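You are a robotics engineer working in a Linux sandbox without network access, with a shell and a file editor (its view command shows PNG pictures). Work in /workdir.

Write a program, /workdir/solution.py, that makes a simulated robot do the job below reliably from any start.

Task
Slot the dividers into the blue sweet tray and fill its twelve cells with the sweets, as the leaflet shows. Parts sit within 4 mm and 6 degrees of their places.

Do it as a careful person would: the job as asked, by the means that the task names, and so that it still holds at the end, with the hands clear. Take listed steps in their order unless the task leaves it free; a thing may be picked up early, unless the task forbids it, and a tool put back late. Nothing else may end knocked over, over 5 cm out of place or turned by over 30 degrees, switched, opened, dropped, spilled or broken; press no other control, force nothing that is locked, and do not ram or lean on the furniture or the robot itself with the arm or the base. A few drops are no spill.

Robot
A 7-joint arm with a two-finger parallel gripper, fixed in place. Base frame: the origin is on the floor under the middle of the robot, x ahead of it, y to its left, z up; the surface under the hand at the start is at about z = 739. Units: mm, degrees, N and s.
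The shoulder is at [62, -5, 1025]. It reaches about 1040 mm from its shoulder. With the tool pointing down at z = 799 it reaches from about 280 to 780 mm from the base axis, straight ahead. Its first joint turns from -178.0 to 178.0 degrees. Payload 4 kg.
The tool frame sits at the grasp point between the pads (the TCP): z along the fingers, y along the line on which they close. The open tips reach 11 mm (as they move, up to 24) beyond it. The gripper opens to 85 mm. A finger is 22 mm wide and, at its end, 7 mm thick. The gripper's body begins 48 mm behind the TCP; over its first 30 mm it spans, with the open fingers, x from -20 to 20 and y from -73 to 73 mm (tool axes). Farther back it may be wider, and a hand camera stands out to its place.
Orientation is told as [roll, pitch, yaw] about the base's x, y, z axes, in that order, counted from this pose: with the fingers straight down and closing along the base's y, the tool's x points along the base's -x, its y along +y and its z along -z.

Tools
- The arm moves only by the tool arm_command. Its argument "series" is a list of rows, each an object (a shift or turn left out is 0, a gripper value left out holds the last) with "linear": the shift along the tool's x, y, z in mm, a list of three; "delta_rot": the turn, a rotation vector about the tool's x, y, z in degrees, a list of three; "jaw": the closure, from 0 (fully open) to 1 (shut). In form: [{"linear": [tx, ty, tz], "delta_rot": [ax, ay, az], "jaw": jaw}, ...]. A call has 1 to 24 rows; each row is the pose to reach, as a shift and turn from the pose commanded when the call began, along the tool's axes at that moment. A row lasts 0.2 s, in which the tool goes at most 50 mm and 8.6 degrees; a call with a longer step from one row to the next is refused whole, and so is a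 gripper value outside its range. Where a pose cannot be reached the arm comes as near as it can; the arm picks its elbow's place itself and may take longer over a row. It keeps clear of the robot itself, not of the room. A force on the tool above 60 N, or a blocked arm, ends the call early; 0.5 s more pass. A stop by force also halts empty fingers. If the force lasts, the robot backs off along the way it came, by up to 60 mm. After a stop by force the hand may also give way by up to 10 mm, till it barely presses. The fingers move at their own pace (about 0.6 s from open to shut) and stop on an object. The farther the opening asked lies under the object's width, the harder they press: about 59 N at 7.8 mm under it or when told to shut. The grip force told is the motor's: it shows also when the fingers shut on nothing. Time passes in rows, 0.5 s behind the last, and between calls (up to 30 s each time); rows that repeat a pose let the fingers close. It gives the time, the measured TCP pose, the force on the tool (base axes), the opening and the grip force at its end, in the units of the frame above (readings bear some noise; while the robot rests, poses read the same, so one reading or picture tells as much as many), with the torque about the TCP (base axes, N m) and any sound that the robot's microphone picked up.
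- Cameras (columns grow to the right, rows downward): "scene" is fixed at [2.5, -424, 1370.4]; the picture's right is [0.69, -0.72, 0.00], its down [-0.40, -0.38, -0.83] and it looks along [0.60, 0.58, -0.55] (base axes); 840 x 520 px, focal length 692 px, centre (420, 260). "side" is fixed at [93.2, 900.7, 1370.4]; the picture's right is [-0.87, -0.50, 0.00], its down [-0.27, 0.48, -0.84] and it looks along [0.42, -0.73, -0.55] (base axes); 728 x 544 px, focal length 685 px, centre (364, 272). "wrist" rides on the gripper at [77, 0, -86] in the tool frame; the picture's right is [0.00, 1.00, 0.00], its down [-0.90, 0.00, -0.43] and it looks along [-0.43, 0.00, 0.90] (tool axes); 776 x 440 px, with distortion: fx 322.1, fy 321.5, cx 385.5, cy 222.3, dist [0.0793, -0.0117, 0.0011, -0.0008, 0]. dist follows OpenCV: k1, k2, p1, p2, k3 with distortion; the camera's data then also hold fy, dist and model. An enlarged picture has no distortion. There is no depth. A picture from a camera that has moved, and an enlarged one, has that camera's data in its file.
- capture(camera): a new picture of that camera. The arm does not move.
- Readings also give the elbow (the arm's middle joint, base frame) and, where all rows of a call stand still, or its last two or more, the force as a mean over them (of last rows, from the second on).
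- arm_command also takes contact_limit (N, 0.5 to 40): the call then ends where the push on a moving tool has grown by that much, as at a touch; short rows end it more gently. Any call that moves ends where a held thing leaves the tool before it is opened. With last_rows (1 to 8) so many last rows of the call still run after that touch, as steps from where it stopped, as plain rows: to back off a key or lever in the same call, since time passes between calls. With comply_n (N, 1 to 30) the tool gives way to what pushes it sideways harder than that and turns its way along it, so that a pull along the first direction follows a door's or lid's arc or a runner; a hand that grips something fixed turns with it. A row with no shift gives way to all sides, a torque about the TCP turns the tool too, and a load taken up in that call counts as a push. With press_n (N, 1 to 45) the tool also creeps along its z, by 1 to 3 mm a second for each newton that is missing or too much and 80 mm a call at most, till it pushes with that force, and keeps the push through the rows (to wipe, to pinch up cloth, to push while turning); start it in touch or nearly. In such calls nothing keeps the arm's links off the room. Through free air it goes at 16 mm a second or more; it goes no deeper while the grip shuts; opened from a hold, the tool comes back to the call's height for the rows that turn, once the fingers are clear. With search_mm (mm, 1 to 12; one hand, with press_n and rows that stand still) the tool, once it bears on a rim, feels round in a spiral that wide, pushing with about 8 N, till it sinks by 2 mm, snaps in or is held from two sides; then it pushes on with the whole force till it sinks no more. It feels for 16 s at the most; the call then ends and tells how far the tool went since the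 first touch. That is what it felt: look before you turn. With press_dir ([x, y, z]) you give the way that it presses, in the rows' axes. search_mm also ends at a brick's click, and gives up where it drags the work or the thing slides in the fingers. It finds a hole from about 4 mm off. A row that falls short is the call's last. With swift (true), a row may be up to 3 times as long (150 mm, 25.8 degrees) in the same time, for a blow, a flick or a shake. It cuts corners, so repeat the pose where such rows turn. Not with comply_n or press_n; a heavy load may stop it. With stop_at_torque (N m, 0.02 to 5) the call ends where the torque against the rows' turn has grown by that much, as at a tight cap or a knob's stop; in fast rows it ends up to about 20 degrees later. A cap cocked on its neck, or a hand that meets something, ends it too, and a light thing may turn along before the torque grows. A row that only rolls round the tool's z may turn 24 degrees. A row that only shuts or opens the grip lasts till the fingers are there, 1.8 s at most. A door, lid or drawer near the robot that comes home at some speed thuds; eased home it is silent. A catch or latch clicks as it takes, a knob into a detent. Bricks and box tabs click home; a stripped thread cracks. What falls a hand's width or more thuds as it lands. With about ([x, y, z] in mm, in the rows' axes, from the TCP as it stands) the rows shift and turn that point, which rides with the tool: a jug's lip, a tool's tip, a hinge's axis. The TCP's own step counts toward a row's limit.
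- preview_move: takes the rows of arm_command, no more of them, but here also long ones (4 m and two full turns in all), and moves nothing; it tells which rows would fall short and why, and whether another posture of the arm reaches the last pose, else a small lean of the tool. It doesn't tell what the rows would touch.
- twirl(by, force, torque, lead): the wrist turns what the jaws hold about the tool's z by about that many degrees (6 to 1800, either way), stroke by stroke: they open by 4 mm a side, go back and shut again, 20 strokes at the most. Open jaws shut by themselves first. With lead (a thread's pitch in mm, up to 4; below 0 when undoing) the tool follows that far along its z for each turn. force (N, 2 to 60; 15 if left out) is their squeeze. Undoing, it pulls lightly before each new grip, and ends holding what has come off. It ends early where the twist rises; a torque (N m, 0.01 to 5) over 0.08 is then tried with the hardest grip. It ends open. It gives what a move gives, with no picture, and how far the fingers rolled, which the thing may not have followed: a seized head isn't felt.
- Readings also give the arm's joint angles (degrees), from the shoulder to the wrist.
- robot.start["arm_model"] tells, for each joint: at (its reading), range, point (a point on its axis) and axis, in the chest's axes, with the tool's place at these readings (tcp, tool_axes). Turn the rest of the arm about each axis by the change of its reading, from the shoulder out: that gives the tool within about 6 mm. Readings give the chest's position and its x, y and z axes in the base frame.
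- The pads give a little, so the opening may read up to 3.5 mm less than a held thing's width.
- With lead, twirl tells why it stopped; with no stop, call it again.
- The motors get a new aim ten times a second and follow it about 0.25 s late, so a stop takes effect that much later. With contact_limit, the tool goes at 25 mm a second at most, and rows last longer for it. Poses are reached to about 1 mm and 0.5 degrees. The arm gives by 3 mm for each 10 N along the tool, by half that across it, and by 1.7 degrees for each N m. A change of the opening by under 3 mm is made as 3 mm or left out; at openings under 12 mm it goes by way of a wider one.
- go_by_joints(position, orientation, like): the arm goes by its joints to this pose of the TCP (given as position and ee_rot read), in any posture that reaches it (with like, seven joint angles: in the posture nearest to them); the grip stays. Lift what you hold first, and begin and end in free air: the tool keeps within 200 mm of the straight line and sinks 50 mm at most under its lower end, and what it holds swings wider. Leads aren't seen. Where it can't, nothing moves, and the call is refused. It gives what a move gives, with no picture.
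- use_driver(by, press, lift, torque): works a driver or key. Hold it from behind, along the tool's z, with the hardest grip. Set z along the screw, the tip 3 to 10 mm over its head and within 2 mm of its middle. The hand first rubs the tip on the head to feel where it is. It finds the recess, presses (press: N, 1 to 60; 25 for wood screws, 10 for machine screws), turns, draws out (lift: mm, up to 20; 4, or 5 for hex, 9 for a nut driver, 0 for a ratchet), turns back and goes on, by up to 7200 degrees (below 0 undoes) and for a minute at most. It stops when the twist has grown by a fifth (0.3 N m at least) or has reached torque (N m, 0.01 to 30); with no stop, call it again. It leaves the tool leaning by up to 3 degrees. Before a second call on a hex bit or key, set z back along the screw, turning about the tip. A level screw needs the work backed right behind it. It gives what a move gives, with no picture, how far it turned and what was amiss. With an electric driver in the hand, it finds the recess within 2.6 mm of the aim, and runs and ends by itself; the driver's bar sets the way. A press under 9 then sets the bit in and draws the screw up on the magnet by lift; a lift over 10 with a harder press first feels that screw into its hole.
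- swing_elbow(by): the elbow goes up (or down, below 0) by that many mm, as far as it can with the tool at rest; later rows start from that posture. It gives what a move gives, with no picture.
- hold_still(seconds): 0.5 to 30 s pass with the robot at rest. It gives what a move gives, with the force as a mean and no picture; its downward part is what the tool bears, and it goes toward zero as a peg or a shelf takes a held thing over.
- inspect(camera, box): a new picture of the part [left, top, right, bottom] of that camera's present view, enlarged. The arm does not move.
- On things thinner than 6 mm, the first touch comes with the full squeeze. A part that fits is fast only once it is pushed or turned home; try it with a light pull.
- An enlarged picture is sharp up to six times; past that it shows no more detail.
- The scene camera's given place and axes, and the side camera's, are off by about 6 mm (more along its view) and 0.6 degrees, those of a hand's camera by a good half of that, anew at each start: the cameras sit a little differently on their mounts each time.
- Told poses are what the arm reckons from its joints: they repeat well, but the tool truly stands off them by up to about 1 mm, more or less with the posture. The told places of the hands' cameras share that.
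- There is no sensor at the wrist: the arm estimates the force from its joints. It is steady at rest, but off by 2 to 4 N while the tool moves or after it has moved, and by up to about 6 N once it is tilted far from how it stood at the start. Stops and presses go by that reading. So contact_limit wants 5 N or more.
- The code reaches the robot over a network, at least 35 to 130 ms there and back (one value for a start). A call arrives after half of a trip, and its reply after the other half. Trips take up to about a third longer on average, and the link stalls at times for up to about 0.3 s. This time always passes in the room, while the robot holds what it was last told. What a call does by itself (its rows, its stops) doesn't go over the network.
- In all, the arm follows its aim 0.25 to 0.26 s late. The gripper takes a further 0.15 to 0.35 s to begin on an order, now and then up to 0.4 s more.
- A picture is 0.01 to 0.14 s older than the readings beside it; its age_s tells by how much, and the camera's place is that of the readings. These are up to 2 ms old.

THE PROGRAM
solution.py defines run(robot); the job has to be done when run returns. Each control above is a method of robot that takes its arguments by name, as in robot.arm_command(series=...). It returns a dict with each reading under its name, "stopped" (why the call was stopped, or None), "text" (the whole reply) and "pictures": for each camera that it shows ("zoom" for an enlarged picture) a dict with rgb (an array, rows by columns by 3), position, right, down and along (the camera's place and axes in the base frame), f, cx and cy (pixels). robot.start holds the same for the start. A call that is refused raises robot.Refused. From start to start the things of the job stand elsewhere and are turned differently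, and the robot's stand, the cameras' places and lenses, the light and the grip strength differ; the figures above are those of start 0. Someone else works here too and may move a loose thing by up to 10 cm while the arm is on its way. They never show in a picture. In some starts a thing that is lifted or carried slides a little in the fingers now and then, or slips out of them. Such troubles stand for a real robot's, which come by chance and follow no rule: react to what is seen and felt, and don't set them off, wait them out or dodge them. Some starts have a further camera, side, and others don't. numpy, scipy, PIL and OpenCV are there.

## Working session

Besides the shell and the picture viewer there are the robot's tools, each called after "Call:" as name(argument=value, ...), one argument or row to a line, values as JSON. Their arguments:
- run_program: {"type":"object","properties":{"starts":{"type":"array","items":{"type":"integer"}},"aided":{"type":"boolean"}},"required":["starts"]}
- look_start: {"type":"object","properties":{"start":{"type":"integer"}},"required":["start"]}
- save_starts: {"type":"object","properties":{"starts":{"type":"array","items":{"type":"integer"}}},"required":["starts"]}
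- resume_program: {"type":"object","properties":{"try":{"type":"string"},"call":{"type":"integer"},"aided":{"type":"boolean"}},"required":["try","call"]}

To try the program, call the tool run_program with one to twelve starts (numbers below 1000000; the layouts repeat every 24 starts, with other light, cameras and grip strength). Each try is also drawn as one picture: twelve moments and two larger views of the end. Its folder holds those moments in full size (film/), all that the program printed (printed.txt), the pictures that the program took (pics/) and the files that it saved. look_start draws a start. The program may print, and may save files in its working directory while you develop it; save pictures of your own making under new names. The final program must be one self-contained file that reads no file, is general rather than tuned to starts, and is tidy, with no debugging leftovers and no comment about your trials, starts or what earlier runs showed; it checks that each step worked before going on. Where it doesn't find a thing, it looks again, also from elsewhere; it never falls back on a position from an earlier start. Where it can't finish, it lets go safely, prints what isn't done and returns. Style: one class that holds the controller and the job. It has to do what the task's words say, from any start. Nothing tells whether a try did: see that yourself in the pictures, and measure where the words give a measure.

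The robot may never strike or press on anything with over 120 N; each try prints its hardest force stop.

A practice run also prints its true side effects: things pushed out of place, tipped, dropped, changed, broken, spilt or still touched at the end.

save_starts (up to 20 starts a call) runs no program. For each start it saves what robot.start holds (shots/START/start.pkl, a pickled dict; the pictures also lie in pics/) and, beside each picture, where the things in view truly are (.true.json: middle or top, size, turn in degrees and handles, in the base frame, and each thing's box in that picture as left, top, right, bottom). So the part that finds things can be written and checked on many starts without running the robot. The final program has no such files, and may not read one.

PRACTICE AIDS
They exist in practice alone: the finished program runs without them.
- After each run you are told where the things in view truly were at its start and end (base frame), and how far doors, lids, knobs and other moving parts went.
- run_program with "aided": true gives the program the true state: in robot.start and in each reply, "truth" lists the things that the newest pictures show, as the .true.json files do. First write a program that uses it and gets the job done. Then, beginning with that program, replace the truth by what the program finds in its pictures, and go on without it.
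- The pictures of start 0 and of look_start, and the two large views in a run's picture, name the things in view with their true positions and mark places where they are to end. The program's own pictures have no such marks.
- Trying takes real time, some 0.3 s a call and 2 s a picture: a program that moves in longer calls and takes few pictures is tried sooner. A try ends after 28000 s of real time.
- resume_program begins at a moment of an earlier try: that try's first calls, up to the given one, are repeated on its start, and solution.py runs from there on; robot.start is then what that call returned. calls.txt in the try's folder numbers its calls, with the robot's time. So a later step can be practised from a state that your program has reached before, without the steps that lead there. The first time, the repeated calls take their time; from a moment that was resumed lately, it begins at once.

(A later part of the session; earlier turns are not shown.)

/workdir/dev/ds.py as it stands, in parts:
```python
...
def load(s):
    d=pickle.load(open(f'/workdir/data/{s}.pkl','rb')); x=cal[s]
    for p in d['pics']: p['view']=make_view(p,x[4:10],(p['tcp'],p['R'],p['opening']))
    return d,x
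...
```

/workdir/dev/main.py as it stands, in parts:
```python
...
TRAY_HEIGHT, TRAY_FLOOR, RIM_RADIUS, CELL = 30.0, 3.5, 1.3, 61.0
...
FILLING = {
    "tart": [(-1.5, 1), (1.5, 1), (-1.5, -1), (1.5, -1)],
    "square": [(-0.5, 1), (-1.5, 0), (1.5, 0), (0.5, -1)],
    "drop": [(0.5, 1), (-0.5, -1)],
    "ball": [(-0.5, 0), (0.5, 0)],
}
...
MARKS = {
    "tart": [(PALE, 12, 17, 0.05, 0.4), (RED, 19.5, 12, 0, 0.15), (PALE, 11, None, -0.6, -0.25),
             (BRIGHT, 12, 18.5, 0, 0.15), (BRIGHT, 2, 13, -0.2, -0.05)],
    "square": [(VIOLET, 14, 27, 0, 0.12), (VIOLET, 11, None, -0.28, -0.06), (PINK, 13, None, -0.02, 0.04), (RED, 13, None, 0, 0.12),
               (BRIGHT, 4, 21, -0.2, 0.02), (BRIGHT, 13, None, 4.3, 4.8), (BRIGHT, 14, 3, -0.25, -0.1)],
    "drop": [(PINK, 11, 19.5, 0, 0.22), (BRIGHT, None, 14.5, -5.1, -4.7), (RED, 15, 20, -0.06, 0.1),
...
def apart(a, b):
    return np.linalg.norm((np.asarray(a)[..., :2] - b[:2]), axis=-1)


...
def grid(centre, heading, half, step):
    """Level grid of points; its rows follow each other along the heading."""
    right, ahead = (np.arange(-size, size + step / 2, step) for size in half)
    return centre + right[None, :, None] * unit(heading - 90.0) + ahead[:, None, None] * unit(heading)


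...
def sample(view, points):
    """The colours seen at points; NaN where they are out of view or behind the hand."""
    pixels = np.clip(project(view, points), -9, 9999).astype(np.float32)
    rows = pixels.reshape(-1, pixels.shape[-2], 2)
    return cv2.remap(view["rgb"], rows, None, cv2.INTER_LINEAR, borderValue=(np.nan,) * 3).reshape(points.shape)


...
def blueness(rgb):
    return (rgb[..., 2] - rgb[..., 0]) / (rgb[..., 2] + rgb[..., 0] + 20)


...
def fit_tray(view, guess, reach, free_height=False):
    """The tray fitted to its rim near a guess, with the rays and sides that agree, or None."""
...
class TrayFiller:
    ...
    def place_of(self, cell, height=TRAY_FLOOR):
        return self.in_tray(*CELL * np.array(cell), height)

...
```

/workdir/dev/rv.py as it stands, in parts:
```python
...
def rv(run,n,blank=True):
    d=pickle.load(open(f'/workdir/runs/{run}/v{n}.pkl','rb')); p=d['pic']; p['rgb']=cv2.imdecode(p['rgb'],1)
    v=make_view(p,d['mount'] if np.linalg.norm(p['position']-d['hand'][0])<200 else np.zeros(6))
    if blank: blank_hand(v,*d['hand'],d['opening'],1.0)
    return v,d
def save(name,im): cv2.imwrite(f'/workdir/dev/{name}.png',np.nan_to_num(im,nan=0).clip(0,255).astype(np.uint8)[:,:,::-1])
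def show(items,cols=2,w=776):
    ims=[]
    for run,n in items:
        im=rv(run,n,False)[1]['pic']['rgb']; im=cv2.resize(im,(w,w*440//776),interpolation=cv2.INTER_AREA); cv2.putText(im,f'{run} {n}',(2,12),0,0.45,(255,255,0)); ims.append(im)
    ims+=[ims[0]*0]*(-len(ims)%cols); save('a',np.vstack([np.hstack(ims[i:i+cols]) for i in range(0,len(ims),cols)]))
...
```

```bash
cd /workdir; sed -n 320,404p dev/main.py; cat dev/t_cell.py; cat dev/rv.py; cat dev/whole.py; cat dev/dbg.py; ls runs | sed 's/_start.*//' | sort | uniq -c | tr '\n' ' '; ls runs/033_start201 | head; df -h /workdir | tail -1
```

```text
def blueness(rgb):
    return (rgb[..., 2] - rgb[..., 0]) / (rgb[..., 2] + rgb[..., 0] + 20)


def spot_tray(view, table):
    """Rough [x, y, table, heading] of the blue rectangle that has the tray's size, or None."""
    points = grid(np.array([SHOULDER[0] + 400, SHOULDER[1], table + TRAY_HEIGHT]), 0.0, (1000, 700), 2.0)
    blue = np.nan_to_num(blueness(sample(view, points)), nan=-1)
    least, tray = 60, None
    for level in (0.05, 0.12, 0.2, 0.3):
        mask = cv2.morphologyEx((blue > level).astype(np.uint8), cv2.MORPH_CLOSE, np.ones((5, 5)))
        for outline in cv2.findContours(mask, cv2.RETR_EXTERNAL, cv2.CHAIN_APPROX_SIMPLE)[0]:
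            corners = points[outline[:, 0, 1], outline[:, 0, 0], :2].astype(np.float32)
            centre, size, angle = cv2.minAreaRect(corners)
            if min(size) < 150:
                continue
            fill = cv2.contourArea(cv2.convexHull(corners)) / np.prod(size)
            misfit = np.abs(np.sort(size)[::-1] - 2 * TRAY_HALF - 10).max() + 200 * (1 - fill)
            if misfit < least:
                out = bearing(centre - SHOULDER[:2])
                least, tray = misfit, np.r_[centre, table, out + wrap(angle + 90 * (size[0] > size[1]) - out, 180)]
    return tray


def rim_rays(view, tray, reach):
    """Rays from the camera over the tray's outer rim, and the side that each grazes."""
    offsets = np.arange(-reach - 3, reach + 3.01, 0.25)
    rays, sides = [], []
    for side in range(4):
        normal, along = unit(tray[3] + 90.0 * side), unit(tray[3] + 90.0 * side + 90)
        half, length = TRAY_HALF[1 - side % 2], TRAY_HALF[side % 2]
        if (view["eye"] - tray[:3]) @ normal > half - 3:
            continue
        rim = tray[:3] + TRAY_HEIGHT * UP + half * normal + np.arange(9 - length, length - 8, 2.0)[:, None] * along
        rgb = sample(view, rim[:, None] + offsets[:, None] * normal)
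        fall = -ndimage.gaussian_filter1d(rgb[..., 2] - rgb[..., 0], 2.0, axis=1, order=1, truncate=3)
        inner, outer = np.roll(blueness(rgb), 7, 1), np.roll(blueness(rgb), -10, 1)
        score = np.where((inner > 0.02) & (outer < 0.12) & (inner - outer > 0.12), np.nan_to_num(fall), 0)
        rows, peak = np.arange(len(rim)), 12 + score[:, 12:-12].argmax(1)
        a, b, c = fall[rows, peak - 1], fall[rows, peak], fall[rows, peak + 1]
        good = (score[rows, peak] > 0.8) & (b >= a) & (b > c)
        shift = offsets[peak[good]] + 0.125 * (a - c)[good] / (a - 2 * b + c)[good]
        rays.append(rim[good] + shift[:, None] * normal - view["eye"])
        sides.append(np.full(good.sum(), side))
    return np.concatenate(rays), np.concatenate(sides)


def rim_misfit(eye, rays, sides, tray):
    normals = unit(tray[3] + 90.0 * sides)
    out, down = (rays * normals).sum(1), -rays[:, 2]
    aside = normals @ (tray[:3] - eye) + TRAY_HALF[1 - sides % 2] - RIM_RADIUS
    below = eye[2] - (tray[2] + TRAY_HEIGHT - RIM_RADIUS)
    return (below * out - aside * down) / np.hypot(out, down) - RIM_RADIUS


def fit_tray(view, guess, reach, free_height=False):
    """The tray fitted to its rim near a guess, with the rays and sides that agree, or None."""
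    tray, weight = guess, np.array([0.05, 0.05, 0.01 if free_height else 100, 0.05])
    for span in (reach, 3):
        rays, sides = rim_rays(view, tray, span)
        tray = least_squares(lambda x: np.r_[rim_misfit(view["eye"], rays, sides, x), (x - guess) * weight],
                             tray, loss="soft_l1", f_scale=0.5).x
    keep = np.abs(rim_misfit(view["eye"], rays, sides, tray)) < 1.2
    if keep.sum() < max(24, len(keep) / 2) or np.bincount(sides[keep] % 2, minlength=2).min() < 8:
        return None
    return tray, rays[keep], sides[keep]


def solve_mount(views, fits):
    """The tray's place and the wrist camera's mounting error that best explain several views."""
    def misfit(x):
        turn = Rotation.from_rotvec(x[7:10], degrees=True).as_matrix()
        parts = [x[4:7] / 3.0, x[7:10] / 0.35, x[10:] / 0.3]
        for view, (_, rays, sides), slack in zip(views, fits, x[10:].reshape(-1, 3)):
            axes = view["axes"]
            parts.append(2 * rim_misfit(view["eye"] + axes @ x[4:7] + slack, rays @ axes @ (axes @ turn).T, sides, x))
        return np.concatenate(parts)

    x = least_squares(misfit, np.r_[fits[0][0], np.zeros(6 + 3 * len(views))]).x
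    return x[:4], x[4:10]


# ---------------------------------------------------------------- finding the dividers

from rv import *
import re
from multiprocessing import Pool
def one(d):
    cur=None; o=[]
    for l in open(d+'/log.txt'):
        m=re.search(r'> settle (\w+) \((\S+) (\S+)\)',l)
        if m: cur=(m[1],float(m[2]),float(m[3]))
        if '< settle' in l or 'FAIL' in l: cur=None
        m=re.search(r'#(\d+) capture',l)
        if m and cur:
            v,dd=rv(d.split('/')[-1],int(m[1])); j=TrayFiller.__new__(TrayFiller); j.tray=dd['tray']
            T=[x for x in dd['truth'] if cur[0] in x['name'] and apart(x['centre'],j.place_of(cur[1:]))<15]
            c=j.cell_content(v,cur[1:]); f=None if c is None else measure(v,cur[0],c)
            e=[j.cell_content(v,b) is None for b in FILLING['ball'] if cur[0]!='ball' and apart(j.place_of(b),v['eye'])<75]
            o.append((cur[0],d[-7:],m[1],f is not None,np.nan if not(T and f) else apart(f[0],np.array(T[0]['centre'])),np.nan if not f else apart(f[0],c),all(e)))
    return o
R=sum(Pool(2).map(one,[r for a in sys.argv[1:] for r in sorted(glob.glob(f'/workdir/runs/{a}_start*'))]),[])
for k in MARKS:
    S=[r for r in R if r[0]==k]; print(k,len(S),'err',np.nanpercentile([r[4] for r in S],[50,100]),'seed',np.nanpercentile([r[5] for r in S],[50,100]),[r[1:3] for r in S if not r[3]],[r[1:3] for r in S if not r[6]])
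import sys,pickle,glob,time; sys.path.insert(0,'/workdir/dev')
from main import *
np.set_printoptions(precision=2,suppress=True,linewidth=200)
def rv(run,n,blank=True):
    d=pickle.load(open(f'/workdir/runs/{run}/v{n}.pkl','rb')); p=d['pic']; p['rgb']=cv2.imdecode(p['rgb'],1)
    v=make_view(p,d['mount'] if np.linalg.norm(p['position']-d['hand'][0])<200 else np.zeros(6))
    if blank: blank_hand(v,*d['hand'],d['opening'],1.0)
    return v,d
def save(name,im): cv2.imwrite(f'/workdir/dev/{name}.png',np.nan_to_num(im,nan=0).clip(0,255).astype(np.uint8)[:,:,::-1])
def show(items,cols=2,w=776):
    ims=[]
    for run,n in items:
        im=rv(run,n,False)[1]['pic']['rgb']; im=cv2.resize(im,(w,w*440//776),interpolation=cv2.INTER_AREA); cv2.putText(im,f'{run} {n}',(2,12),0,0.45,(255,255,0)); ims.append(im)
    ims+=[ims[0]*0]*(-len(ims)%cols); save('a',np.vstack([np.hstack(ims[i:i+cols]) for i in range(0,len(ims),cols)]))
if __name__=='__main__':
    show([(sys.argv[1],int(n)) for n in sys.argv[4:]],int(sys.argv[2]),int(sys.argv[3]))
import sys; sys.path.insert(0,'/workdir/dev')
def body(j):
    from dbg import FILLING, DIVIDERS, say
    any(j.calibrate() for _ in range(3))
    for l,p in DIVIDERS: j.slot_divider(l,(j.side*p[0],p[1]))
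    j.survey()
    for kind, cells in FILLING.items():
        for cell in cells:
            try: j.fill(kind, cell)
            except RuntimeError as e: say('FAIL',str(e)); print(e)
    j.find_tray()
def run(robot):
    import dbg; dbg.go(robot,body,True)
import sys,time,pickle,traceback,functools
import numpy as np, main
from main import *
np.set_printoptions(precision=1,suppress=True,linewidth=250)
cv2.setNumThreads(1)
LOG=open('log.txt','w'); depth=[0]; hush=[0]
def say(*a): print(' '*depth[0]+' '.join(fmt(x) for x in a),file=LOG,flush=True)
def fmt(x):
    if isinstance(x,dict): return 'view' if 'rgb' in x else '{'+' '.join(fmt(v) for v in x.values())+'}'
    if isinstance(x,(tuple,list)): return '('+' '.join(fmt(v) for v in x)+')'
    if isinstance(x,np.ndarray): return str(x.round(1)) if x.size<8 else f'<{len(x)}>'
    if isinstance(x,(float,np.floating)): return f'{x:.3g}' if abs(x)<10 else f'{x:.1f}'
    return str(x)
class Spy:
    def __init__(s,r): s.r=r; s.start=r.start; s.Refused=r.Refused; s.n=0; s.job=None; s.old=None
    def __getattr__(s,name):
        def call(**k):
            r=getattr(s.r,name)(**k); s.n+=name!='preview_move'
            if 'position' in r:
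                say(f'#{s.n}',name[:3],len(k.get('series',[])),'t',r['time_s'],np.array(r['position']),'F',np.array(r['ft_force']),'op',r['opening'],r['grasp_force'],'j',np.array(r['joint angles']).astype(int),('STOP '+r['stopped'][:45]) if r['stopped'] else '',*['SHORT '+l for l in r['text'].split('\n') if 'out of reach' in l],*['SOUND '+l for l in r['text'].split('\n') if 'sound' in l or 'heard' in l])
            elif name in('capture','inspect'):
                say(f'#{s.n}',name,k['camera']); s.truth(r)
                j=s.job; pickle.dump(dict(pic={k:(v if k!='rgb' else cv2.imencode('.png',v)[1]) for k,v in list(r['pictures'].values())[0].items()},hand=j.hand(),opening=j.reading['opening'],mount=j.mount,tray=j.tray,load=j.load,truth=r.get('truth')),open(f'v{s.n}.pkl','wb')) if KEEP else 0
            return r
        return call
    def truth(s,r):
        T=r.get('truth'); j=s.job
        if not T: return
        p,R=j.hand(); s.T=T
        for t in T:
            c=np.array(t['centre'])
            if 'tray' in t['name']: s.tray=t
            elif j.load is not None and np.linalg.norm(c-p)<42: say('   HELD',t['name'],(c-p)@R,'tilt',t['tilt'],'yaw',wrap(t['yaw']-j.pose[3],90))
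KEEP=False; LEAF='fit_plate pinch_divider let_go_of_divider measure well_placed plan_grasp holding fit_divider spot_rack'.split()
def trace(f,name):
    @functools.wraps(f)
    def g(*a,**k):
        name in LEAF or say('>',name,*[x for x in a if not isinstance(x,TrayFiller)]); depth[0]+=1
        hush[0]+=name=='spot_plate'
        try: r=f(*a,**k)
        finally: depth[0]-=1; hush[0]-=name=='spot_plate'
        j=a[0]; ex=[]
        if name in('track_tray','find_tray','calibrate'):
            ex=[j.tray]; t=j.robot.__dict__.get('tray')
            if t: ex+=['err',j.tray-np.r_[t['centre'][:2],t['foot_top_z'][0],t['yaw']+90]]
        if name=='holding': ex=['load',j.load]
        if name=='survey': ex=[len(j.sweets),[(s['kind'],j.tray_coordinates(s['foot'])[:2].astype(int)) for s in j.sweets],len(j.clutter)]; pickle.dump((j.clutter,j.sweets,j.tray),open('survey.pkl','wb'))
        if name=='plan_grasp': ex=['room',clearance(r,span(a[1],r)+10,j.obstacles(a[1])),'turn',r[3]-bearing(r[:3]-SHOULDER)]
        if name=='well_placed': ex=[j.tray_coordinates(a[3])[:2]-CELL*np.array(a[2])]
        if name=='well_placed' and j.robot.__dict__.get('T'):
            t=j.robot.tray; A=np.array([unit(t['yaw']),unit(t['yaw']+90),UP]); c=np.array(t['centre'])
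            e=[(A@(x['centre']-c)-[*CELL*np.array(a[2]),0],x['tilt'],wrap(x['yaw']-t['yaw'],90)) for x in j.robot.T if a[1] in x['name']]; ex+=[a[1],a[2],'TRUE',*[x for x in e if np.abs(x[0]).max()<35]]
        if name=='find_plate' and j.robot.__dict__.get('T'):
            t=min((t for t in j.robot.T if 'divider' in t['name']),key=lambda t:np.linalg.norm(t['centre']-r[:3])+abs(wrap(t['yaw']-r[3],180))); ex=['tray',j.tray_coordinates(r[:3]),'err',r[:3]-t['centre'],wrap(r[3]-t['yaw'],180),'tilt',t['tilt']]
        if name=='measure' and r: ex=['off',(r[0]-a[2])]
        if name!='fit_plate' or not hush[0]: say('<',name,r,*ex)
        return r
    return g
QUIET='in_rack off_centre plan_face_grasp sight_divider standing_edges look_round surroundings plan_edge_grasp tries_at follow_load cell_empty hand hand_pose move arrived grip rise view_of look look_closer look_from in_tray tray_coordinates over_tray obstacles span run travel cell_pose plan_placing place_of note_sweet squeezing look_down carry_to release'.split()
def go(robot,body=None,keep=False):
    global KEEP; KEEP=keep
    for n,f in list(vars(TrayFiller).items()):
        if callable(f) and not isinstance(f,staticmethod) and not n.startswith('_') and n not in QUIET: setattr(TrayFiller,n,trace(f,n))
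    for n in ('fit_divider','spot_rack','measure','fit_plate','spot_plate'): setattr(main,n,trace(getattr(main,n),n))
    spy=Spy(robot); job=spy.job=TrayFiller(spy); t0=time.time()
    try: body(job) if body else job.run()
    except Exception: say(traceback.format_exc()); print(traceback.format_exc()[-200:])
    print('real',round(time.time()-t0),'cpu',round(time.process_time()))
      1 002       1 004       1 005       1 006       1 007       1 008      12 009      12 010       1 011       4 012       2 013       1 014       1 015       1 016       1 017       8 018      12 019       3 020      12 021       3 027       6 028       6 029       4 030       6 031       6 032      12 033 calls.txt
film
film.png
log.txt
pics
printed.txt
solution.py
survey.pkl
v1.pkl
v10.pkl
/dev/vda        252G   13G   69G  16% /
```

```bash
cd /workdir; dev/L 033 201 535 575 170; dev/L 033 207 552 585 170
```

```text
 #247 arm 1 [426.2 518.4 788.5] F [-0.7 1.2 0.] op 36.4 0.1 j [58 53 1 72 7 47 -47] 
 #248 arm 1 [426.2 518.3 788.5] F [-0.7 1.1 0.2] op 34.7 13.7 j [58 53 1 72 7 47 -47] 
 #249 hol 0 [426.2 518.3 788.5] F [-0.7 1.1 0.1] op 34.7 13.9 j [58 53 1 72 7 47 -47] 
 #250 arm 6 [425.9 519. 830.9] F [-0.7 0.6 -0.5] op 34.7 13.0 j [58 50 0 70 7 52 -46] 
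 #251 cap
 HELD pink coconut square [-1.8 -1.1 31.] tilt 0 yaw -0.312
 < measure ([430. 520.2 786.7] 15.7) off [0.9 0.3 0.]
 < holding True load [-3.7 0. 44.7]
 < take_sweet True
 > put_sweet square (-1.5 0)
 #252 arm 11 [495.1 484.3 830.5] F [-0.4 -0.5 0.4] op 31.7 0 j [51 51 0 66 6 53 -40] STOP stopped in row 4: the held thing left the too
 #253 cap
 < measure ([499.5 483.6 785.9] -13.2) off [0.5 -1.8 0.]
 < holding False load None
 < put_sweet False
 > settle square (-1.5 0)
 #254 arm 8 [612.2 404.4 839.3] F [-0.4 0.7 -0.3] op 84.8 0.1 j [44 48 6 78 12 32 -37] 
 #255 cap
 < track_tray True [659.8 322.5 744.3 9.3] err [0.8 -0.5 0.3 0.3]
 > cell_content view (-1.5 0)
 < cell_content [658.8 428.8 747.8]
 < measure ([658.2 428.6 747.8] 9.82) off [-0.7 -0.2 0.]
 < well_placed False [-13.5 15.5] square (-1.5 0) TRUE
 > nudge square [658.2 428.6 747.8] [645. 412.8 747.8]
 #256 arm 7 [663.2 429.1 819.] F [-1.1 1.1 -0.6] op 17.6 0.1 j [37 66 0 36 5 68 -29] 
 #257 arm 12 [662.7 430.3 799.8] F [0. 0.6 0.5] op 17.6 0 j [37 67 0 37 5 66 -29] 
 #258 arm 12 [650.1 413.9 799.8] F [-1.2 0.6 -0.4] op 17.6 0.1 j [36 63 0 46 5 61 -30] 
 #259 arm 4 [649.5 413.5 820.3] F [-0.3 -0.1 -1.] op 17.6 0 j [36 62 0 45 5 63 -29] 
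 < nudge None
 #260 arm 7 [611.8 407.3 838.7] F [-0.8 0.1 0.1] op 85.1 0 j [46 48 8 76 12 34 -42] 
 #261 cap
 < track_tray True [659.6 322.5 744.3 9.3] err [0.6 -0.5 0.3 0.3]
 > cell_content view (-1.5 0)
 < cell_content [659.1 429.3 747.8]
 < measure ([658.1 428.4 747.8] 9.24) off [-1. -0.9 0.]
 < well_placed False [-13.3 15.5] square (-1.5 0) TRUE
 > nudge square [658.1 428.4 747.8] [644.9 412.8 747.8]
 #262 arm 7 [662.5 428.8 820.1] F [-1.6 0.6 0.8] op 18.0 0 j [37 66 0 36 5 68 -29] 
 #263 arm 12 [663. 429.3 800.3] F [-1.2 -0.5 -0.4] op 18.0 0 j [37 67 0 37 5 66 -29] 
 #254 hol 0 [295.1 557.7 775.1] F [0.1 0.3 0.8] op 34.7 12.7 j [72 50 8 83 -8 37 -3] 
 #255 arm 6 [294.7 556.9 818.1] F [1.3 0.5 -1.7] op 34.7 12.3 j [73 46 9 82 -7 42 -3] 
 #256 cap
 HELD pink coconut square [-3.5 0.5 28.9] tilt 0 yaw -0.273
 < measure ([296.1 559. 773.9] 59.2) off [-0.5 -0.8 0.]
 < holding True load [-5.1 0. 43.7]
 < take_sweet True
 > put_sweet square (-1.5 0)
 #257 arm 14 [429.2 518.5 816.4] F [0.8 1.2 -0.7] op 32.5 0 j [63 50 15 73 -12 48 -10] STOP stopped in row 7: the held thing left the too
 #258 cap
 < measure ([429.2 518.9 772.5] 49.9) off [-1.8 -1.2 0.]
 < holding False load None
 < put_sweet False
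 > settle square (-1.5 0)
 #259 arm 9 [563.6 452.1 825.7] F [1.8 0.2 0.] op 85.2 0.1 j [49 47 10 84 -12 24 3] 
 #260 cap
 < track_tray True [606.9 382.3 731. 10.7] err [-0.1 1.3 -1. -0.3]
 > cell_content view (-1.5 0)
 < cell_content [600.1 489.8 734.5]
 < measure ([601.7 491.2 734.5] 10.3) off [1.6 1.4 0.]
 < well_placed False [-16.5 15.] square (-1.5 0) TRUE
 > nudge square [601.7 491.2 734.5] [590. 472.2 734.5]
 #261 arm 10 [608.2 492.2 805.7] F [-1.7 0.2 0.3] op 18.0 0.2 j [46 72 20 24 -17 79 -27] 
 #262 arm 12 [608.4 492.5 787.3] F [0.4 0.3 2.5] op 18.0 0.4 j [46 73 20 26 -17 77 -27] 
 #263 arm 13 [596.4 473.6 785.7] F [0.7 1. 0.] op 18.0 0 j [48 68 19 38 -17 70 -25] 
 #264 arm 4 [596.7 473.8 805.8] F [-0.7 0. 0.4] op 18.0 0 j [47 67 19 37 -16 72 -25] 
 < nudge None
 #265 arm 8 [557. 466.5 825.6] F [0.7 -0.3 0.4] op 85.2 0.1 j [65 52 29 76 -12 35 -31] 
 #266 cap
 < track_tray True [606.6 381.7 731. 10.7] err [-0.4 1.7 -1. -0.3]
 > cell_content view (-1.5 0)
 < cell_content [603.7 490.5 734.5]
```

```bash
cd /workdir/dev; python -c "
from rv import *
show([('033_start201',253),('033_start201',255),('033_start207',258),('033_start207',260)],2,700)"
```

```text
(no output)
```

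View /workdir/dev/a.png

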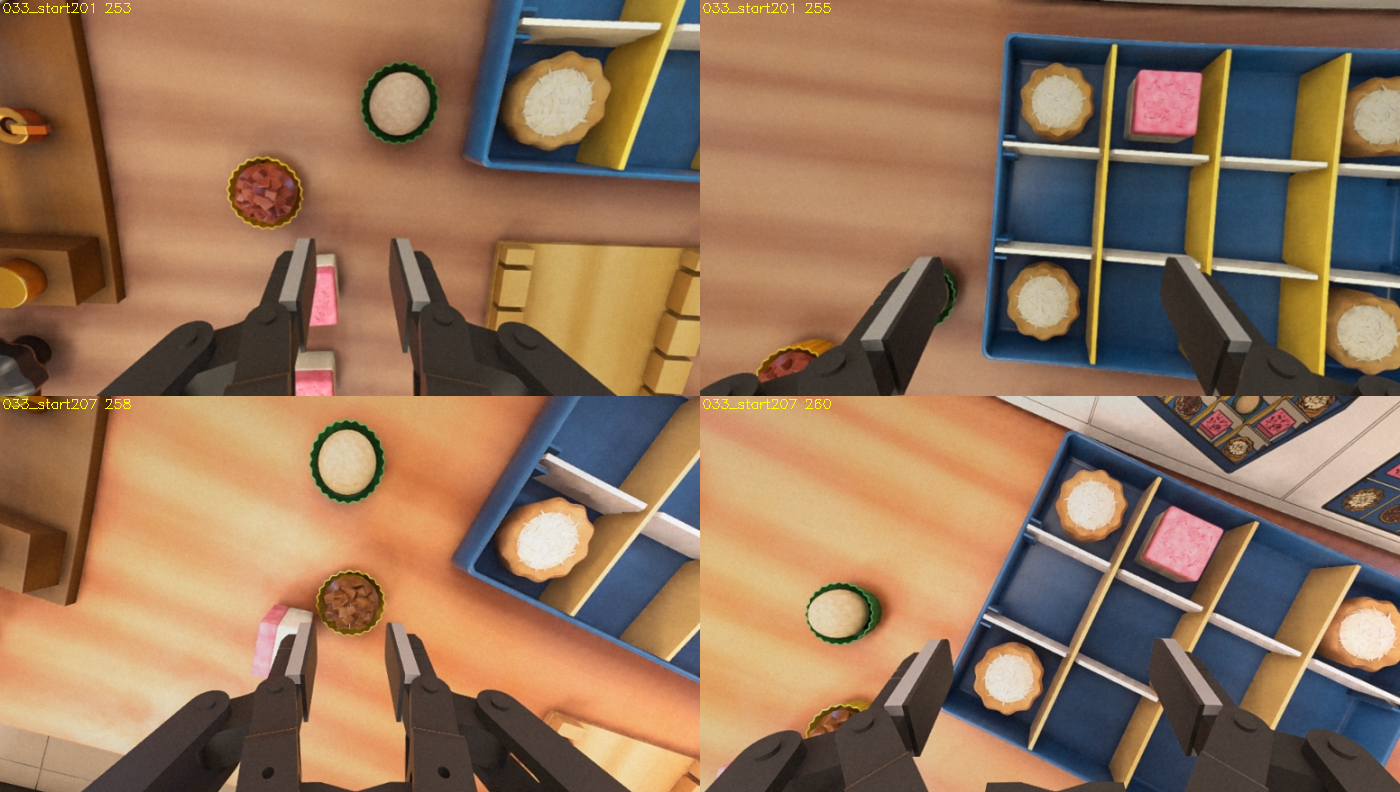

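```bash
cd /workdir/dev; cat > t_cell2.py <<'E'
from rv import *
import re
from multiprocessing import Pool
ALL=[(k,c) for k in FILLING for c in FILLING[k]]
def one(d):
    cur=None; o=[]; done=set(); bad=False
    for l in open(d+'/log.txt'):
        m=re.search(r'> settle (\w+) \((\S+) (\S+)\)',l)
        if m: cur=(m[1],float(m[2]),float(m[3]))
        if '< put_sweet' in l: put='True' in l
        if '< settle True' in l: done.add(cur[1:])
        if 'FAIL' in l and cur and put: done.add(cur[1:])
        if '< settle' in l or 'FAIL' in l: cur=None
        m=re.search(r'#(\d+) capture',l)
        if m and cur:
            v,dd=rv(d.split('/')[-1],int(m[1])); j=TrayFiller.__new__(TrayFiller); j.tray=dd['tray']
            f=fit_tray(v,j.tray,8)
            if f: j.tray=np.r_[f[0][:2],j.tray[2],f[0][3]]
            for k,c in ALL:
                if apart(j.place_of(c),v['eye'])<75:
                    P=sample(v,grid(j.place_of(c,TRAY_FLOOR+21),j.tray[3],(30,30),1.0))
                    o.append(dict(run=d.split('/')[-1],n=int(m[1]),kind=k,cell=c,own=c==cur[1:],full=c in done or (c==cur[1:] and put),P=P,tray=j.tray))
    return o
if __name__=='__main__':
    R=sum(Pool(2).map(one,[r for a in sys.argv[1:] for r in sorted(glob.glob(f'/workdir/runs/{a}_start*'))]),[])
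    pickle.dump(R,open('/workdir/data/cells.pkl','wb')); print(len(R))
E
time python t_cell2.py 019 021 033; cat > t_cell3.py <<'E'
from rv import *
R=pickle.load(open('/workdir/data/cells.pkl','rb'))
R=[r for r in R if np.isnan(r['P'][...,0]).mean()<0.05]
for lev in (0.0,0.03,0.06,0.09,0.12):
    for r in R:
        b=blueness(r['P'][3:-3,3:-3]); r['d']=ndimage.distance_transform_edt(np.pad(ndimage.median_filter(b<lev,5),1)).max()
    print(lev,'empty',np.percentile([r['d'] for r in R if not r['full']],[50,99,99.7,100]),*[(k,np.percentile([r['d'] for r in R if r['full'] and r['kind']==k],[0,1,50])) for k in MARKS])
for r in R: r['b']=np.nanpercentile(blueness(r['P'][15:-15,15:-15]),[20,80])
E=sorted([r for r in R if not r['full']],key=lambda r:r['b'][0])[:16]; F=sorted([r for r in R if r['full']],key=lambda r:-r['b'][1])[:16]
print([round(r['b'][0],2) for r in E]); print([round(r['b'][1],2) for r in F])
save('a',cv2.resize(np.vstack([np.hstack([r['P'] for r in X]) for X in (E,F)]),None,fx=1.4,fy=1.4))
E
python t_cell3.py
```

```text
1478
0.0 empty [ 4.    8.96 17.55 20.  ] ('tart', array([ 5.1 ,  6.  , 21.59])) ('square', array([ 8.25, 11.  , 19.  ])) ('drop', array([15.62, 16.48, 21.1 ])) ('ball', array([15.81, 15.96, 17.09]))
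0.03 empty [ 4. 19. 19. 20.] ('tart', array([19.8 , 20.22, 21.84])) ('square', array([18., 19., 20.])) ('drop', array([16.28, 20.48, 21.19])) ('ball', array([16.12, 16.12, 18.  ]))
0.06 empty [ 4.   19.   19.97 20.59] ('tart', array([19.8 , 20.22, 21.93])) ('square', array([19., 19., 20.])) ('drop', array([20.52, 20.61, 21.26])) ('ball', array([16.12, 16.24, 19.  ]))
0.09 empty [ 4. 20. 23. 24.] ('tart', array([19.8 , 20.26, 22.  ])) ('square', array([19.  , 19.  , 21.02])) ('drop', array([20.52, 20.81, 21.54])) ('ball', array([16.76, 16.76, 19.72]))
0.12 empty [ 5.   22.23 23.   24.  ] ('tart', array([20.1 , 20.42, 22.14])) ('square', array([19.  , 19.  , 22.85])) ('drop', array([20.81, 20.81, 21.84])) ('ball', array([17.03, 17.37, 20.12]))
[np.float64(-0.21), np.float64(-0.04), np.float64(-0.02), np.float64(-0.02), np.float64(-0.01), np.float64(-0.01), np.float64(-0.01), np.float64(-0.01), np.float64(0.02), np.float64(0.03), np.float64(0.04), np.float64(0.04), np.float64(0.05), np.float64(0.07), np.float64(0.07), np.float64(0.07)]
[np.float64(0.02), np.float64(0.02), np.float64(0.02), np.float64(0.02), np.float64(0.02), np.float64(0.01), np.float64(0.01), np.float64(0.01), np.float64(0.01), np.float64(0.01), np.float64(0.01), np.float64(0.01), np.float64(0.01), np.float64(0.01), np.float64(0.0), np.float64(0.0)]
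real	0m5.737s
user	0m9.109s
sys	0m0.414s
```

View /workdir/dev/a.png

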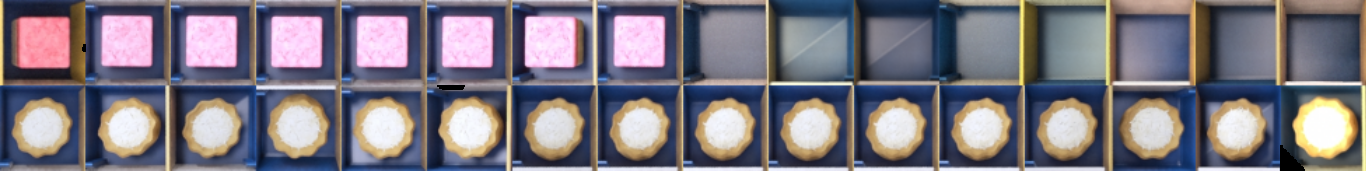

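```bash
cd /workdir; for f in runs/0{18,19,20,21,27,28,33}_start*/log.txt; do grep -n "left the too" $f | while read l; do n=$(echo "$l" | cut -d: -f1); ctx=$(head -$n $f | grep -E "^ *> " | tail -1 | cut -c1-40); prev=$(head -$((n-1)) $f | grep -E "^ *#[0-9]+ (arm|hol)" | tail -1 | sed 's/ F .*//'); echo "$(echo $f | cut -d/ -f2) L$n |$ctx| $prev -> $(echo $l | sed 's/ F .*//; s/^[0-9]*: *//')"; done; done | sed 's/  */ /g'; cat dev/ev.py
```

```text
018_start0 L280 | > measure view tart [602.5 -26.3 738. | #138 arm 7 t 224.9 [600.2 -21.6 775.2] -> #141 arm 1 t 227.1 [599.7 -21.2 774.6]
018_start2 L277 | > measure view tart [ 764.3 -219.1 74| #137 arm 1 t 219.3 [ 759.6 -217.4 779.1] -> #138 arm 6 t 220.0 [ 759. -217.7 793.3]
018_start4 L96 | > fit_divider view [476. 205.2 766.9| #47 arm 1 t 91.9 [476.1 205.2 773.5] -> #48 arm 5 t 93.3 [475.5 205. 818.9]
018_start5 L312 | > measure view tart [543.8 376.7 737.9| #153 arm 1 t 264.8 [540.8 373.8 776.3] -> #154 arm 6 t 265.5 [540.5 374. 783.9]
018_start7 L222 | > measure view tart [840.6 544.8 737.7| #116 arm 1 t 200.4 [834.6 537.3 772. ] -> #117 arm 6 t 201.3 [834.5 538.3 788.1]
018_start7 L270 | > measure view tart [841. 546. 737.7| #152 arm 1 t 244.5 [834.9 539.3 770.4] -> #153 arm 6 t 245.3 [835.6 538.6 789.6]
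018_start7 L820 | > relay {square [464.4 401.9 737.7] 47.| #412 arm 6 t 558.8 [461.6 399.8 824.3] -> #413 arm 14 t 560.3 [486.7 296.5 824.5]
018_start7 L1252 | > put_sweet ball (0.5 0)| #625 arm 6 t 822.4 [611.6 78. 812.9] -> #626 arm 17 t 824.2 [574. 124.1 813.8]
019_start1 L245 | > take_sweet {tart [787. 484.3 736. ] | #129 arm 7 t 232.4 [780.6 480.5 769.6] -> #131 arm 1 t 234.4 [780.9 480.7 770. ]
019_start1 L297 | > take_sweet {tart [600.5 -42.4 736. ] | #147 arm 7 t 255.8 [597.8 -42.4 770. ] -> #149 arm 1 t 257.8 [597.5 -42.5 770.7]
019_start10 L294 | > take_sweet {tart [480. 46.7 745.9] | #144 arm 7 t 243.5 [478. 47. 779.6] -> #146 arm 1 t 245.8 [477.9 47.1 779.5]
019_start10 L345 | > take_sweet {tart [534.5 633. 745.9] | #164 arm 1 t 269.7 [532.3 629.2 781. ] -> #165 arm 6 t 270.8 [532.8 629.4 810.9]
019_start10 L391 | > take_sweet {tart [403.1 50.7 745.9] | #196 arm 7 t 313.5 [403.1 51.3 778.8] -> #198 arm 1 t 315.9 [403.1 51.2 779.7]
019_start11 L243 | > take_sweet {tart [367.7 554. 745.5] | #127 arm 7 t 228.2 [366.6 550.8 779.1] -> #129 arm 1 t 230.3 [366.8 551. 779.1]
019_start11 L296 | > take_sweet {tart [560.8 205.7 745.5] | #147 arm 1 t 253.5 [557.4 204.9 780.9] -> #148 arm 6 t 254.4 [557.9 205.2 796.8]
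019_start11 L345 | > take_sweet {tart [648.5 201.2 745.5] | #181 arm 1 t 299.7 [645.6 200.5 780.1] -> #182 arm 6 t 300.7 [645.1 201. 798.7]
019_start2 L244 | > take_sweet {tart [861. 282.1 741.7] | #129 arm 1 t 225.0 [853.8 280. 776.6] -> #130 arm 6 t 225.7 [854. 279.8 783.6]
019_start2 L347 | > take_sweet {tart [ 763.8 -219.2 741.| #181 arm 1 t 294.8 [ 760.9 -218.1 776.4] -> #182 arm 6 t 295.8 [ 761.5 -218. 800.8]
019_start3 L388 | > take_sweet {tart [ 528.2 -109.2 749.| #180 arm 1 t 290.4 [ 527.2 -109. 784.7] -> #181 arm 6 t 291.2 [ 527.4 -108.4 791.3]
019_start3 L822 | > take_sweet {square [551.6 392.3 749.4| #470 arm 1 t 658.9 [548.3 392.9 794.4] -> #471 arm 6 t 660.4 [548. 393.1 835.6]
019_start4 L137 | > find_divider 1 90.0| #70 arm 1 t 132.7 [450.9 188.7 772.7] -> #71 arm 5 t 134.0 [450.9 188.3 818.9]
019_start4 L147 | > find_divider 1 90.0| #77 arm 1 t 143.3 [450. 188. 772.9] -> #78 arm 5 t 144.5 [450.5 188.6 819. ]
019_start4 L360 | > take_sweet {tart [453.9 538.6 733.4] | #175 arm 7 t 288.5 [452.2 535.7 767.3] -> #177 arm 1 t 290.5 [452.3 535.8 767.8]
019_start4 L453 | > take_sweet {tart [300.2 453.8 733.4] | #225 arm 7 t 351.4 [299. 452.6 767.2] -> #227 arm 1 t 353.4 [299.1 452.8 767.2]
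019_start5 L426 | > take_sweet {square [752.8 -64.2 738. | #193 arm 1 t 333.3 [749.9 -62.9 782.4] -> #194 arm 6 t 334.9 [749.1 -63.2 821.5]
019_start5 L787 | > take_sweet {ball [ 451.5 -180.2 738.| #340 arm 1 t 554.5 [ 449.1 -179.6 771.3] -> #341 arm 6 t 555.2 [ 450.4 -179.1 778.3]
019_start5 L832 | > take_sweet {ball [ 452.2 -181. 738.| #374 arm 1 t 603.0 [ 450.6 -180.1 771.8] -> #375 arm 6 t 603.9 [ 450.4 -180.1 790.9]
019_start7 L519 | > take_sweet {square [784.1 160.6 737.6| #257 arm 1 t 394.4 [778.9 159.6 782.1] -> #258 arm 6 t 395.9 [779.2 160.2 823.6]
019_start7 L887 | > take_sweet {ball [615.6 77.7 737.6] | #405 arm 1 t 581.6 [611.9 76.4 771.2] -> #406 arm 6 t 583.0 [612.2 77.5 813. ]
019_start8 L70 | > insert_divider 242.0 (0 -0.5) 90.0 0 | #37 arm 5 t 73.0 [547.6 40.1 833.1] -> #38 arm 8 t 74.5 [649.3 58.2 832.1]
019_start9 L301 | > take_sweet {tart [770.4 158.8 743.1] | #150 arm 1 t 258.3 [767.4 159.5 777.6] -> #151 arm 6 t 260.4 [767.3 159.9 819.1]
020_start11 L46 | > tries_at {tart [368. 554. 745.5] 0}| #33 arm 1 t 57.0 [367.3 550.9 779.8] -> #34 arm 1 t 58.9 [366.7 550.7 779. ]
020_start11 L96 | > tries_at {tart [422. 647. 745.5] 0}| #77 arm 1 t 123.1 [420.2 644.8 780.6] -> #78 arm 1 t 124.9 [420.5 644.3 779.4]
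020_start11 L113 | > tries_at {tart [422. 647. 745.5] 0}| #94 arm 1 t 149.5 [421. 644.9 780.9] -> #95 arm 2 t 150.2 [420.6 644.8 787.2]
020_start11 L131 | > tries_at {tart [648. 201. 745.5] 0}| #106 arm 1 t 168.5 [645.5 200.1 780.5] -> #107 arm 2 t 169.1 [645.2 200.1 785.9]
020_start4 L47 | > tries_at {tart [383. 497. 733.9] 0}| #34 arm 1 t 58.1 [382.4 494.3 768.6] -> #35 arm 2 t 58.9 [382. 493.9 776.1]
020_start4 L61 | > tries_at {tart [383. 497. 733.9] 0}| #48 arm 1 t 79.0 [381.9 494. 768. ] -> #49 arm 2 t 79.7 [381.7 493.6 775.4]
020_start4 L91 | > tries_at {tart [453. 539. 733.9] 0}| #72 hol 0 t 113.2 [452. 535.9 776. ] -> #73 arm 3 t 114.3 [451.7 535.4 768.1]
020_start4 L130 | > tries_at {tart [861. 255. 733.9] 0}| #105 arm 1 t 161.0 [853.5 252. 767.4] -> #106 arm 1 t 162.8 [854.6 252.7 768.5]
020_start4 L131 | > tries_at {tart [861. 255. 733.9] 0}| #106 arm 1 t 162.8 [854.6 252.7 768.5] -> #107 arm 2 t 163.5 [854.8 252.8 775.6]
021_start13 L299 | > take_sweet {tart [622.4 -54.8 737.6] | #165 arm 1 t 271.3 [620.4 -56.8 771.7] -> #166 arm 6 t 272.0 [620.6 -56.9 779. ]
021_start13 L350 | > take_sweet {tart [571.5 -38.4 737.6] | #203 arm 1 t 316.3 [570.5 -37.4 771.4] -> #204 arm 6 t 317.0 [570. -37.7 779.3]
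021_start13 L447 | > take_sweet {tart [523.5 376.3 737.6] | #260 arm 1 t 385.7 [521.3 374.4 771.6] -> #261 arm 6 t 386.7 [521.9 374.2 793.2]
021_start13 L499 | > take_sweet {tart [571.4 -38.2 737.6] | #299 arm 1 t 432.9 [569.9 -38.4 771.5] -> #300 arm 6 t 433.8 [570.2 -38.2 784.1]
021_start14 L292 | > take_sweet {tart [577.9 626.2 730.2] | #176 arm 1 t 300.5 [573.9 622. 765.8] -> #177 arm 6 t 301.2 [574. 622.1 771.7]
021_start15 L391 | > take_sweet {tart [397.9 112. 731. ] | #206 arm 1 t 326.3 [397.3 112.1 764. ] -> #207 arm 6 t 326.8 [397.3 111.9 770.3]
021_start16 L107 | > find_divider 2 90.0| #58 arm 1 t 110.9 [492.3 20.1 779.7] -> #59 arm 5 t 112.2 [492.3 19.3 824.6]
021_start16 L261 | > take_sweet {tart [643. 253. 739.6] | #150 arm 1 t 249.3 [640.1 251.1 773.8] -> #151 arm 1 t 250.9 [640.4 251. 772.5]
021_start16 L262 | > take_sweet {tart [643. 253. 739.6] | #151 arm 1 t 250.9 [640.4 251. 772.5] -> #152 arm 1 t 251.4 [640.4 251. 772.5]
021_start16 L406 | > take_sweet {tart [ 385.3 -205. 739.| #220 arm 1 t 346.9 [ 385.6 -204.8 771.7] -> #221 arm 6 t 347.5 [ 385.6 -204.8 778.9]
021_start17 L250 | > take_sweet {tart [507.4 703.4 748.7] | #143 arm 1 t 238.9 [504.2 697.2 783.9] -> #144 arm 6 t 239.6 [503.7 696.2 788.7]
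021_start17 L302 | > take_sweet {tart [695.2 129. 748.7] | #181 arm 1 t 286.4 [690.7 130.6 783.5] -> #182 arm 6 t 287.1 [690.8 129.8 793.1]
021_start18 L247 | > take_sweet {tart [687.9 342.4 741. ] | #140 arm 1 t 243.5 [684.2 340.4 775.4] -> #141 arm 6 t 244.2 [684.1 340.3 782.2]
021_start18 L438 | > take_sweet {tart [489.9 -33.2 741. ] | #236 arm 1 t 369.2 [488.6 -33.5 774.5] -> #237 arm 6 t 369.9 [488.6 -33.5 781. ]
021_start19 L186 | > find_divider 0 -90.0| #101 arm 1 t 199.9 [410.2 300. 773.9] -> #102 arm 5 t 201.6 [410.8 300.4 818.6]
021_start20 L70 | > find_divider 3 90.0| #39 arm 1 t 74.4 [562.7 169.3 777.7] -> #40 arm 5 t 75.9 [562.5 168.7 823.2]
021_start21 L301 | > take_sweet {tart [664.3 -9.3 744.1] | #167 arm 1 t 280.9 [661.7 -7.2 778.7] -> #168 arm 6 t 281.5 [661.2 -7.3 784.2]
021_start22 L337 | > take_sweet {tart [261. 290.4 741.9] | #179 arm 1 t 286.9 [261.2 289.9 775.3] -> #180 arm 6 t 288.9 [261.2 290.7 816.9]
021_start23 L71 | > find_divider 3 90.0| #40 arm 1 t 77.7 [520. 60.8 775.3] -> #41 arm 5 t 79.2 [520.3 60.5 820.6]
028_start1 L86 |> survey| #74 arm 1 t 120.6 [597.2 -42.1 769.5] -> #75 arm 2 t 121.2 [597.1 -42.2 769.7]
028_start1 L105 |> survey| #91 arm 2 t 144.4 [597.4 -43.3 776.5] -> #93 arm 3 t 145.8 [597.3 -43.5 769.6]
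028_start1 L166 |> survey| #148 arm 2 t 233.5 [485.3 441.8 777.1] -> #150 arm 3 t 235.2 [485.5 441.6 769.7]
028_start1 L191 |> survey| #172 arm 1 t 271.1 [488.4 440.7 769.2] -> #173 arm 1 t 272.8 [488.5 440.5 769.1]
028_start1 L266 |> survey| #238 arm 1 t 370.2 [500.3 -54.3 768.8] -> #239 arm 1 t 371.9 [500.2 -54.4 769. ]
028_start11 L98 |> survey| #85 arm 1 t 140.3 [559.9 203.6 779.4] -> #86 arm 3 t 142.1 [559.8 203.5 779.4]
028_start11 L161 |> survey| #143 arm 1 t 231.0 [368.2 551.3 778.9] -> #144 arm 3 t 232.8 [368.3 551.2 780.3]
028_start11 L222 |> survey| #200 arm 1 t 327.1 [420.8 645.4 778.9] -> #201 arm 3 t 328.9 [421.1 645.6 780. ]
028_start13 L101 |> survey| #88 arm 1 t 131.7 [619.4 -56.9 772.5] -> #89 arm 2 t 132.2 [619.6 -57. 771.5]
028_start13 L130 |> survey| #115 arm 1 t 172.7 [520.5 377.3 771.4] -> #116 arm 3 t 174.7 [520.2 377.5 772. ]
028_start13 L189 |> survey| #170 arm 1 t 252.6 [525.1 373.8 771.8] -> #171 arm 3 t 254.4 [524.7 374. 772.7]
028_start14 L69 |> survey| #58 arm 12 t 100.3 [742.7 176.3 763.5] -> #59 arm 2 t 100.9 [742.9 176.3 763.7]
028_start14 L99 |> survey| #86 arm 1 t 138.8 [744. 173.3 764.5] -> #87 arm 2 t 139.9 [744. 173.3 764.3]
028_start17 L212 |> survey| #190 arm 1 t 283.8 [317.9 651.9 781.8] -> #191 arm 3 t 285.6 [317.6 651.8 782.8]
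028_start4 L69 |> survey| #58 arm 1 t 90.7 [637.1 70.5 767.3] -> #59 arm 3 t 92.5 [637. 70.6 767.4]
028_start4 L147 |> survey| #126 arm 1 t 187.2 [380.6 494.6 767.2] -> #127 arm 3 t 188.9 [380.5 494.8 768. ]
028_start4 L162 |> survey| #140 arm 12 t 208.3 [381.8 492.7 766.9] -> #141 arm 2 t 208.9 [381.9 492.8 766.7]
028_start4 L206 |> survey| #181 arm 1 t 267.8 [451. 539.8 767.2] -> #182 arm 3 t 269.6 [450.9 539.8 767.3]
033_start200 L431 | > take_sweet {tart [ 473. -213.6 749.| #202 arm 1 t 332.8 [ 472.2 -212.4 782.9] -> #203 arm 1 t 334.5 [ 472.2 -212.4 782.8]
033_start201 L433 | > take_sweet {tart [566.7 105.9 744.3] | #207 hol 0 t 321.5 [563.4 105.7 778.5] -> #208 arm 6 t 323.3 [563.7 105.1 820.6]
033_start201 L545 | > put_sweet square (-1.5 0)| #250 arm 6 t 377.6 [425.9 519. 830.9] -> #252 arm 11 t 379.0 [495.1 484.3 830.5]
033_start201 L685 | > take_sweet {square [372.3 485.6 744.3| #310 hol 0 t 477.0 [369.1 484.8 788.4] -> #311 arm 6 t 478.4 [369.2 485. 829.8]
033_start202 L716 | > take_sweet {drop [593. 161.3 746.8] | #336 hol 0 t 493.9 [590.1 160.3 781.2] -> #337 arm 6 t 495.5 [589.7 160.3 823. ]
033_start203 L437 | > take_sweet {tart [649. 200.1 745.1] | #209 arm 1 t 334.3 [646.2 199.6 779. ] -> #210 arm 1 t 336.2 [646.1 199.5 778.7]
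033_start204 L294 | > take_sweet {tart [795.4 278.6 748.5] | #148 arm 1 t 253.4 [790.8 277.2 782.5] -> #149 arm 1 t 255.1 [790.5 277.3 782.2]
033_start205 L381 | > take_sweet {tart [523.3 374.8 737.1] | #184 hol 0 t 290.6 [521.6 373.2 771.5] -> #185 arm 6 t 291.1 [521.4 373.3 778.4]
033_start207 L82 | > track_rack 3| #40 arm 1 t 79.9 [431.8 287.5 771. ] -> #41 arm 5 t 81.7 [431.7 287.8 816.3]
033_start207 L560 | > put_sweet square (-1.5 0)| #255 arm 6 t 408.2 [294.7 556.9 818.1] -> #257 arm 14 t 410.2 [429.2 518.5 816.4]
import sys,re,glob
for d in sorted(glob.glob(f'/workdir/runs/{sys.argv[1]}_start*'),key=lambda s:int(s.split('start')[-1])):
    if len(sys.argv)>2 and d.split('start')[-1] not in sys.argv[2:]: continue
    out=[];stack=[]
    for i,l in enumerate(open(d+'/log.txt'),1):
        s=l.strip()
        if s.startswith('> '):
            stack.append(s.split()[1])
            if len(stack)==1 and stack[0] in('fill','slot_divider'): out.append('|'+s.split()[2][:2])
            if stack[-1] in ('survey','set_down','nudge','lay_on_tray','take_posture','push'): out.append(stack[-1][:6])
        elif s.startswith('< '):
            n=s.split()[1]
            while n in stack and stack.pop()!=n: pass
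            if n=='well_placed':
                m=re.search(r'TRUE \(\[\s*(\S+)\s+(\S+)\s+(\S+)\s*\] (\S+) (\S+)\)',s); out.append(s.split()[2][0]+(f'({m[1]},{m[2]}'+(f' y{m[5]}' if 'square' in s else '')+(f' T{m[4]}' if m[4]!='0' else '')+')' if m else ''))
            if n=='take_sweet' and 'True' not in s: out.append(f'nottaken@{i}')
            if n=='choose_sweet' and 'None' in s: out.append(f'gone@{i}')
            if n in('take_by_faces','take_by_edges'): out.append(n[8:]+(f'NO@{i}' if 'False' in s or 'None' in s else ''))
            if n=='insert_divider' and 'True' not in s: out.append(f'notin@{i}')
            if n=='fit_plate' and stack[-1:]==['find_plate']: sc=s.split()[2][1:]
            if n=='find_plate': out.append(f'pl@{i}({sc},t'+s.split()[-1]+')')
            if n=='back_in_rack': out.append('rack'+s.split()[2][0])
            if n=='press_home': out.append('p'+s.split()[2][:4])
            if n=='settle' and 'False' in s: out.append(f'empty@{i}')
            if n=='put_sweet' and 'False' in s: out.append(f'notput@{i}')
        elif s.startswith('DROP'): out.append('D'+s.split()[1].split('.')[0])
        elif s.startswith('RuntimeE'): out.append(s[13:60]+f'@{i}')
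        elif s.startswith('FAIL'): out.append(f'FAIL@{i}'); stack=[]
        for k in('STOP','SOUND','SHORT'):
            if k in s and ' swi ' not in s and not (k=='STOP' and 'left' not in s and stack[-1:] in(['insert_divider'],['press_home'],['push'],['regrip'])): out.append((k if 'left' not in s or k!='STOP' else 'LEFT')+f'[{stack[-1][:8] if stack else ""}]@{i}')
    print(d.split('_')[-1],' '.join(out))
```

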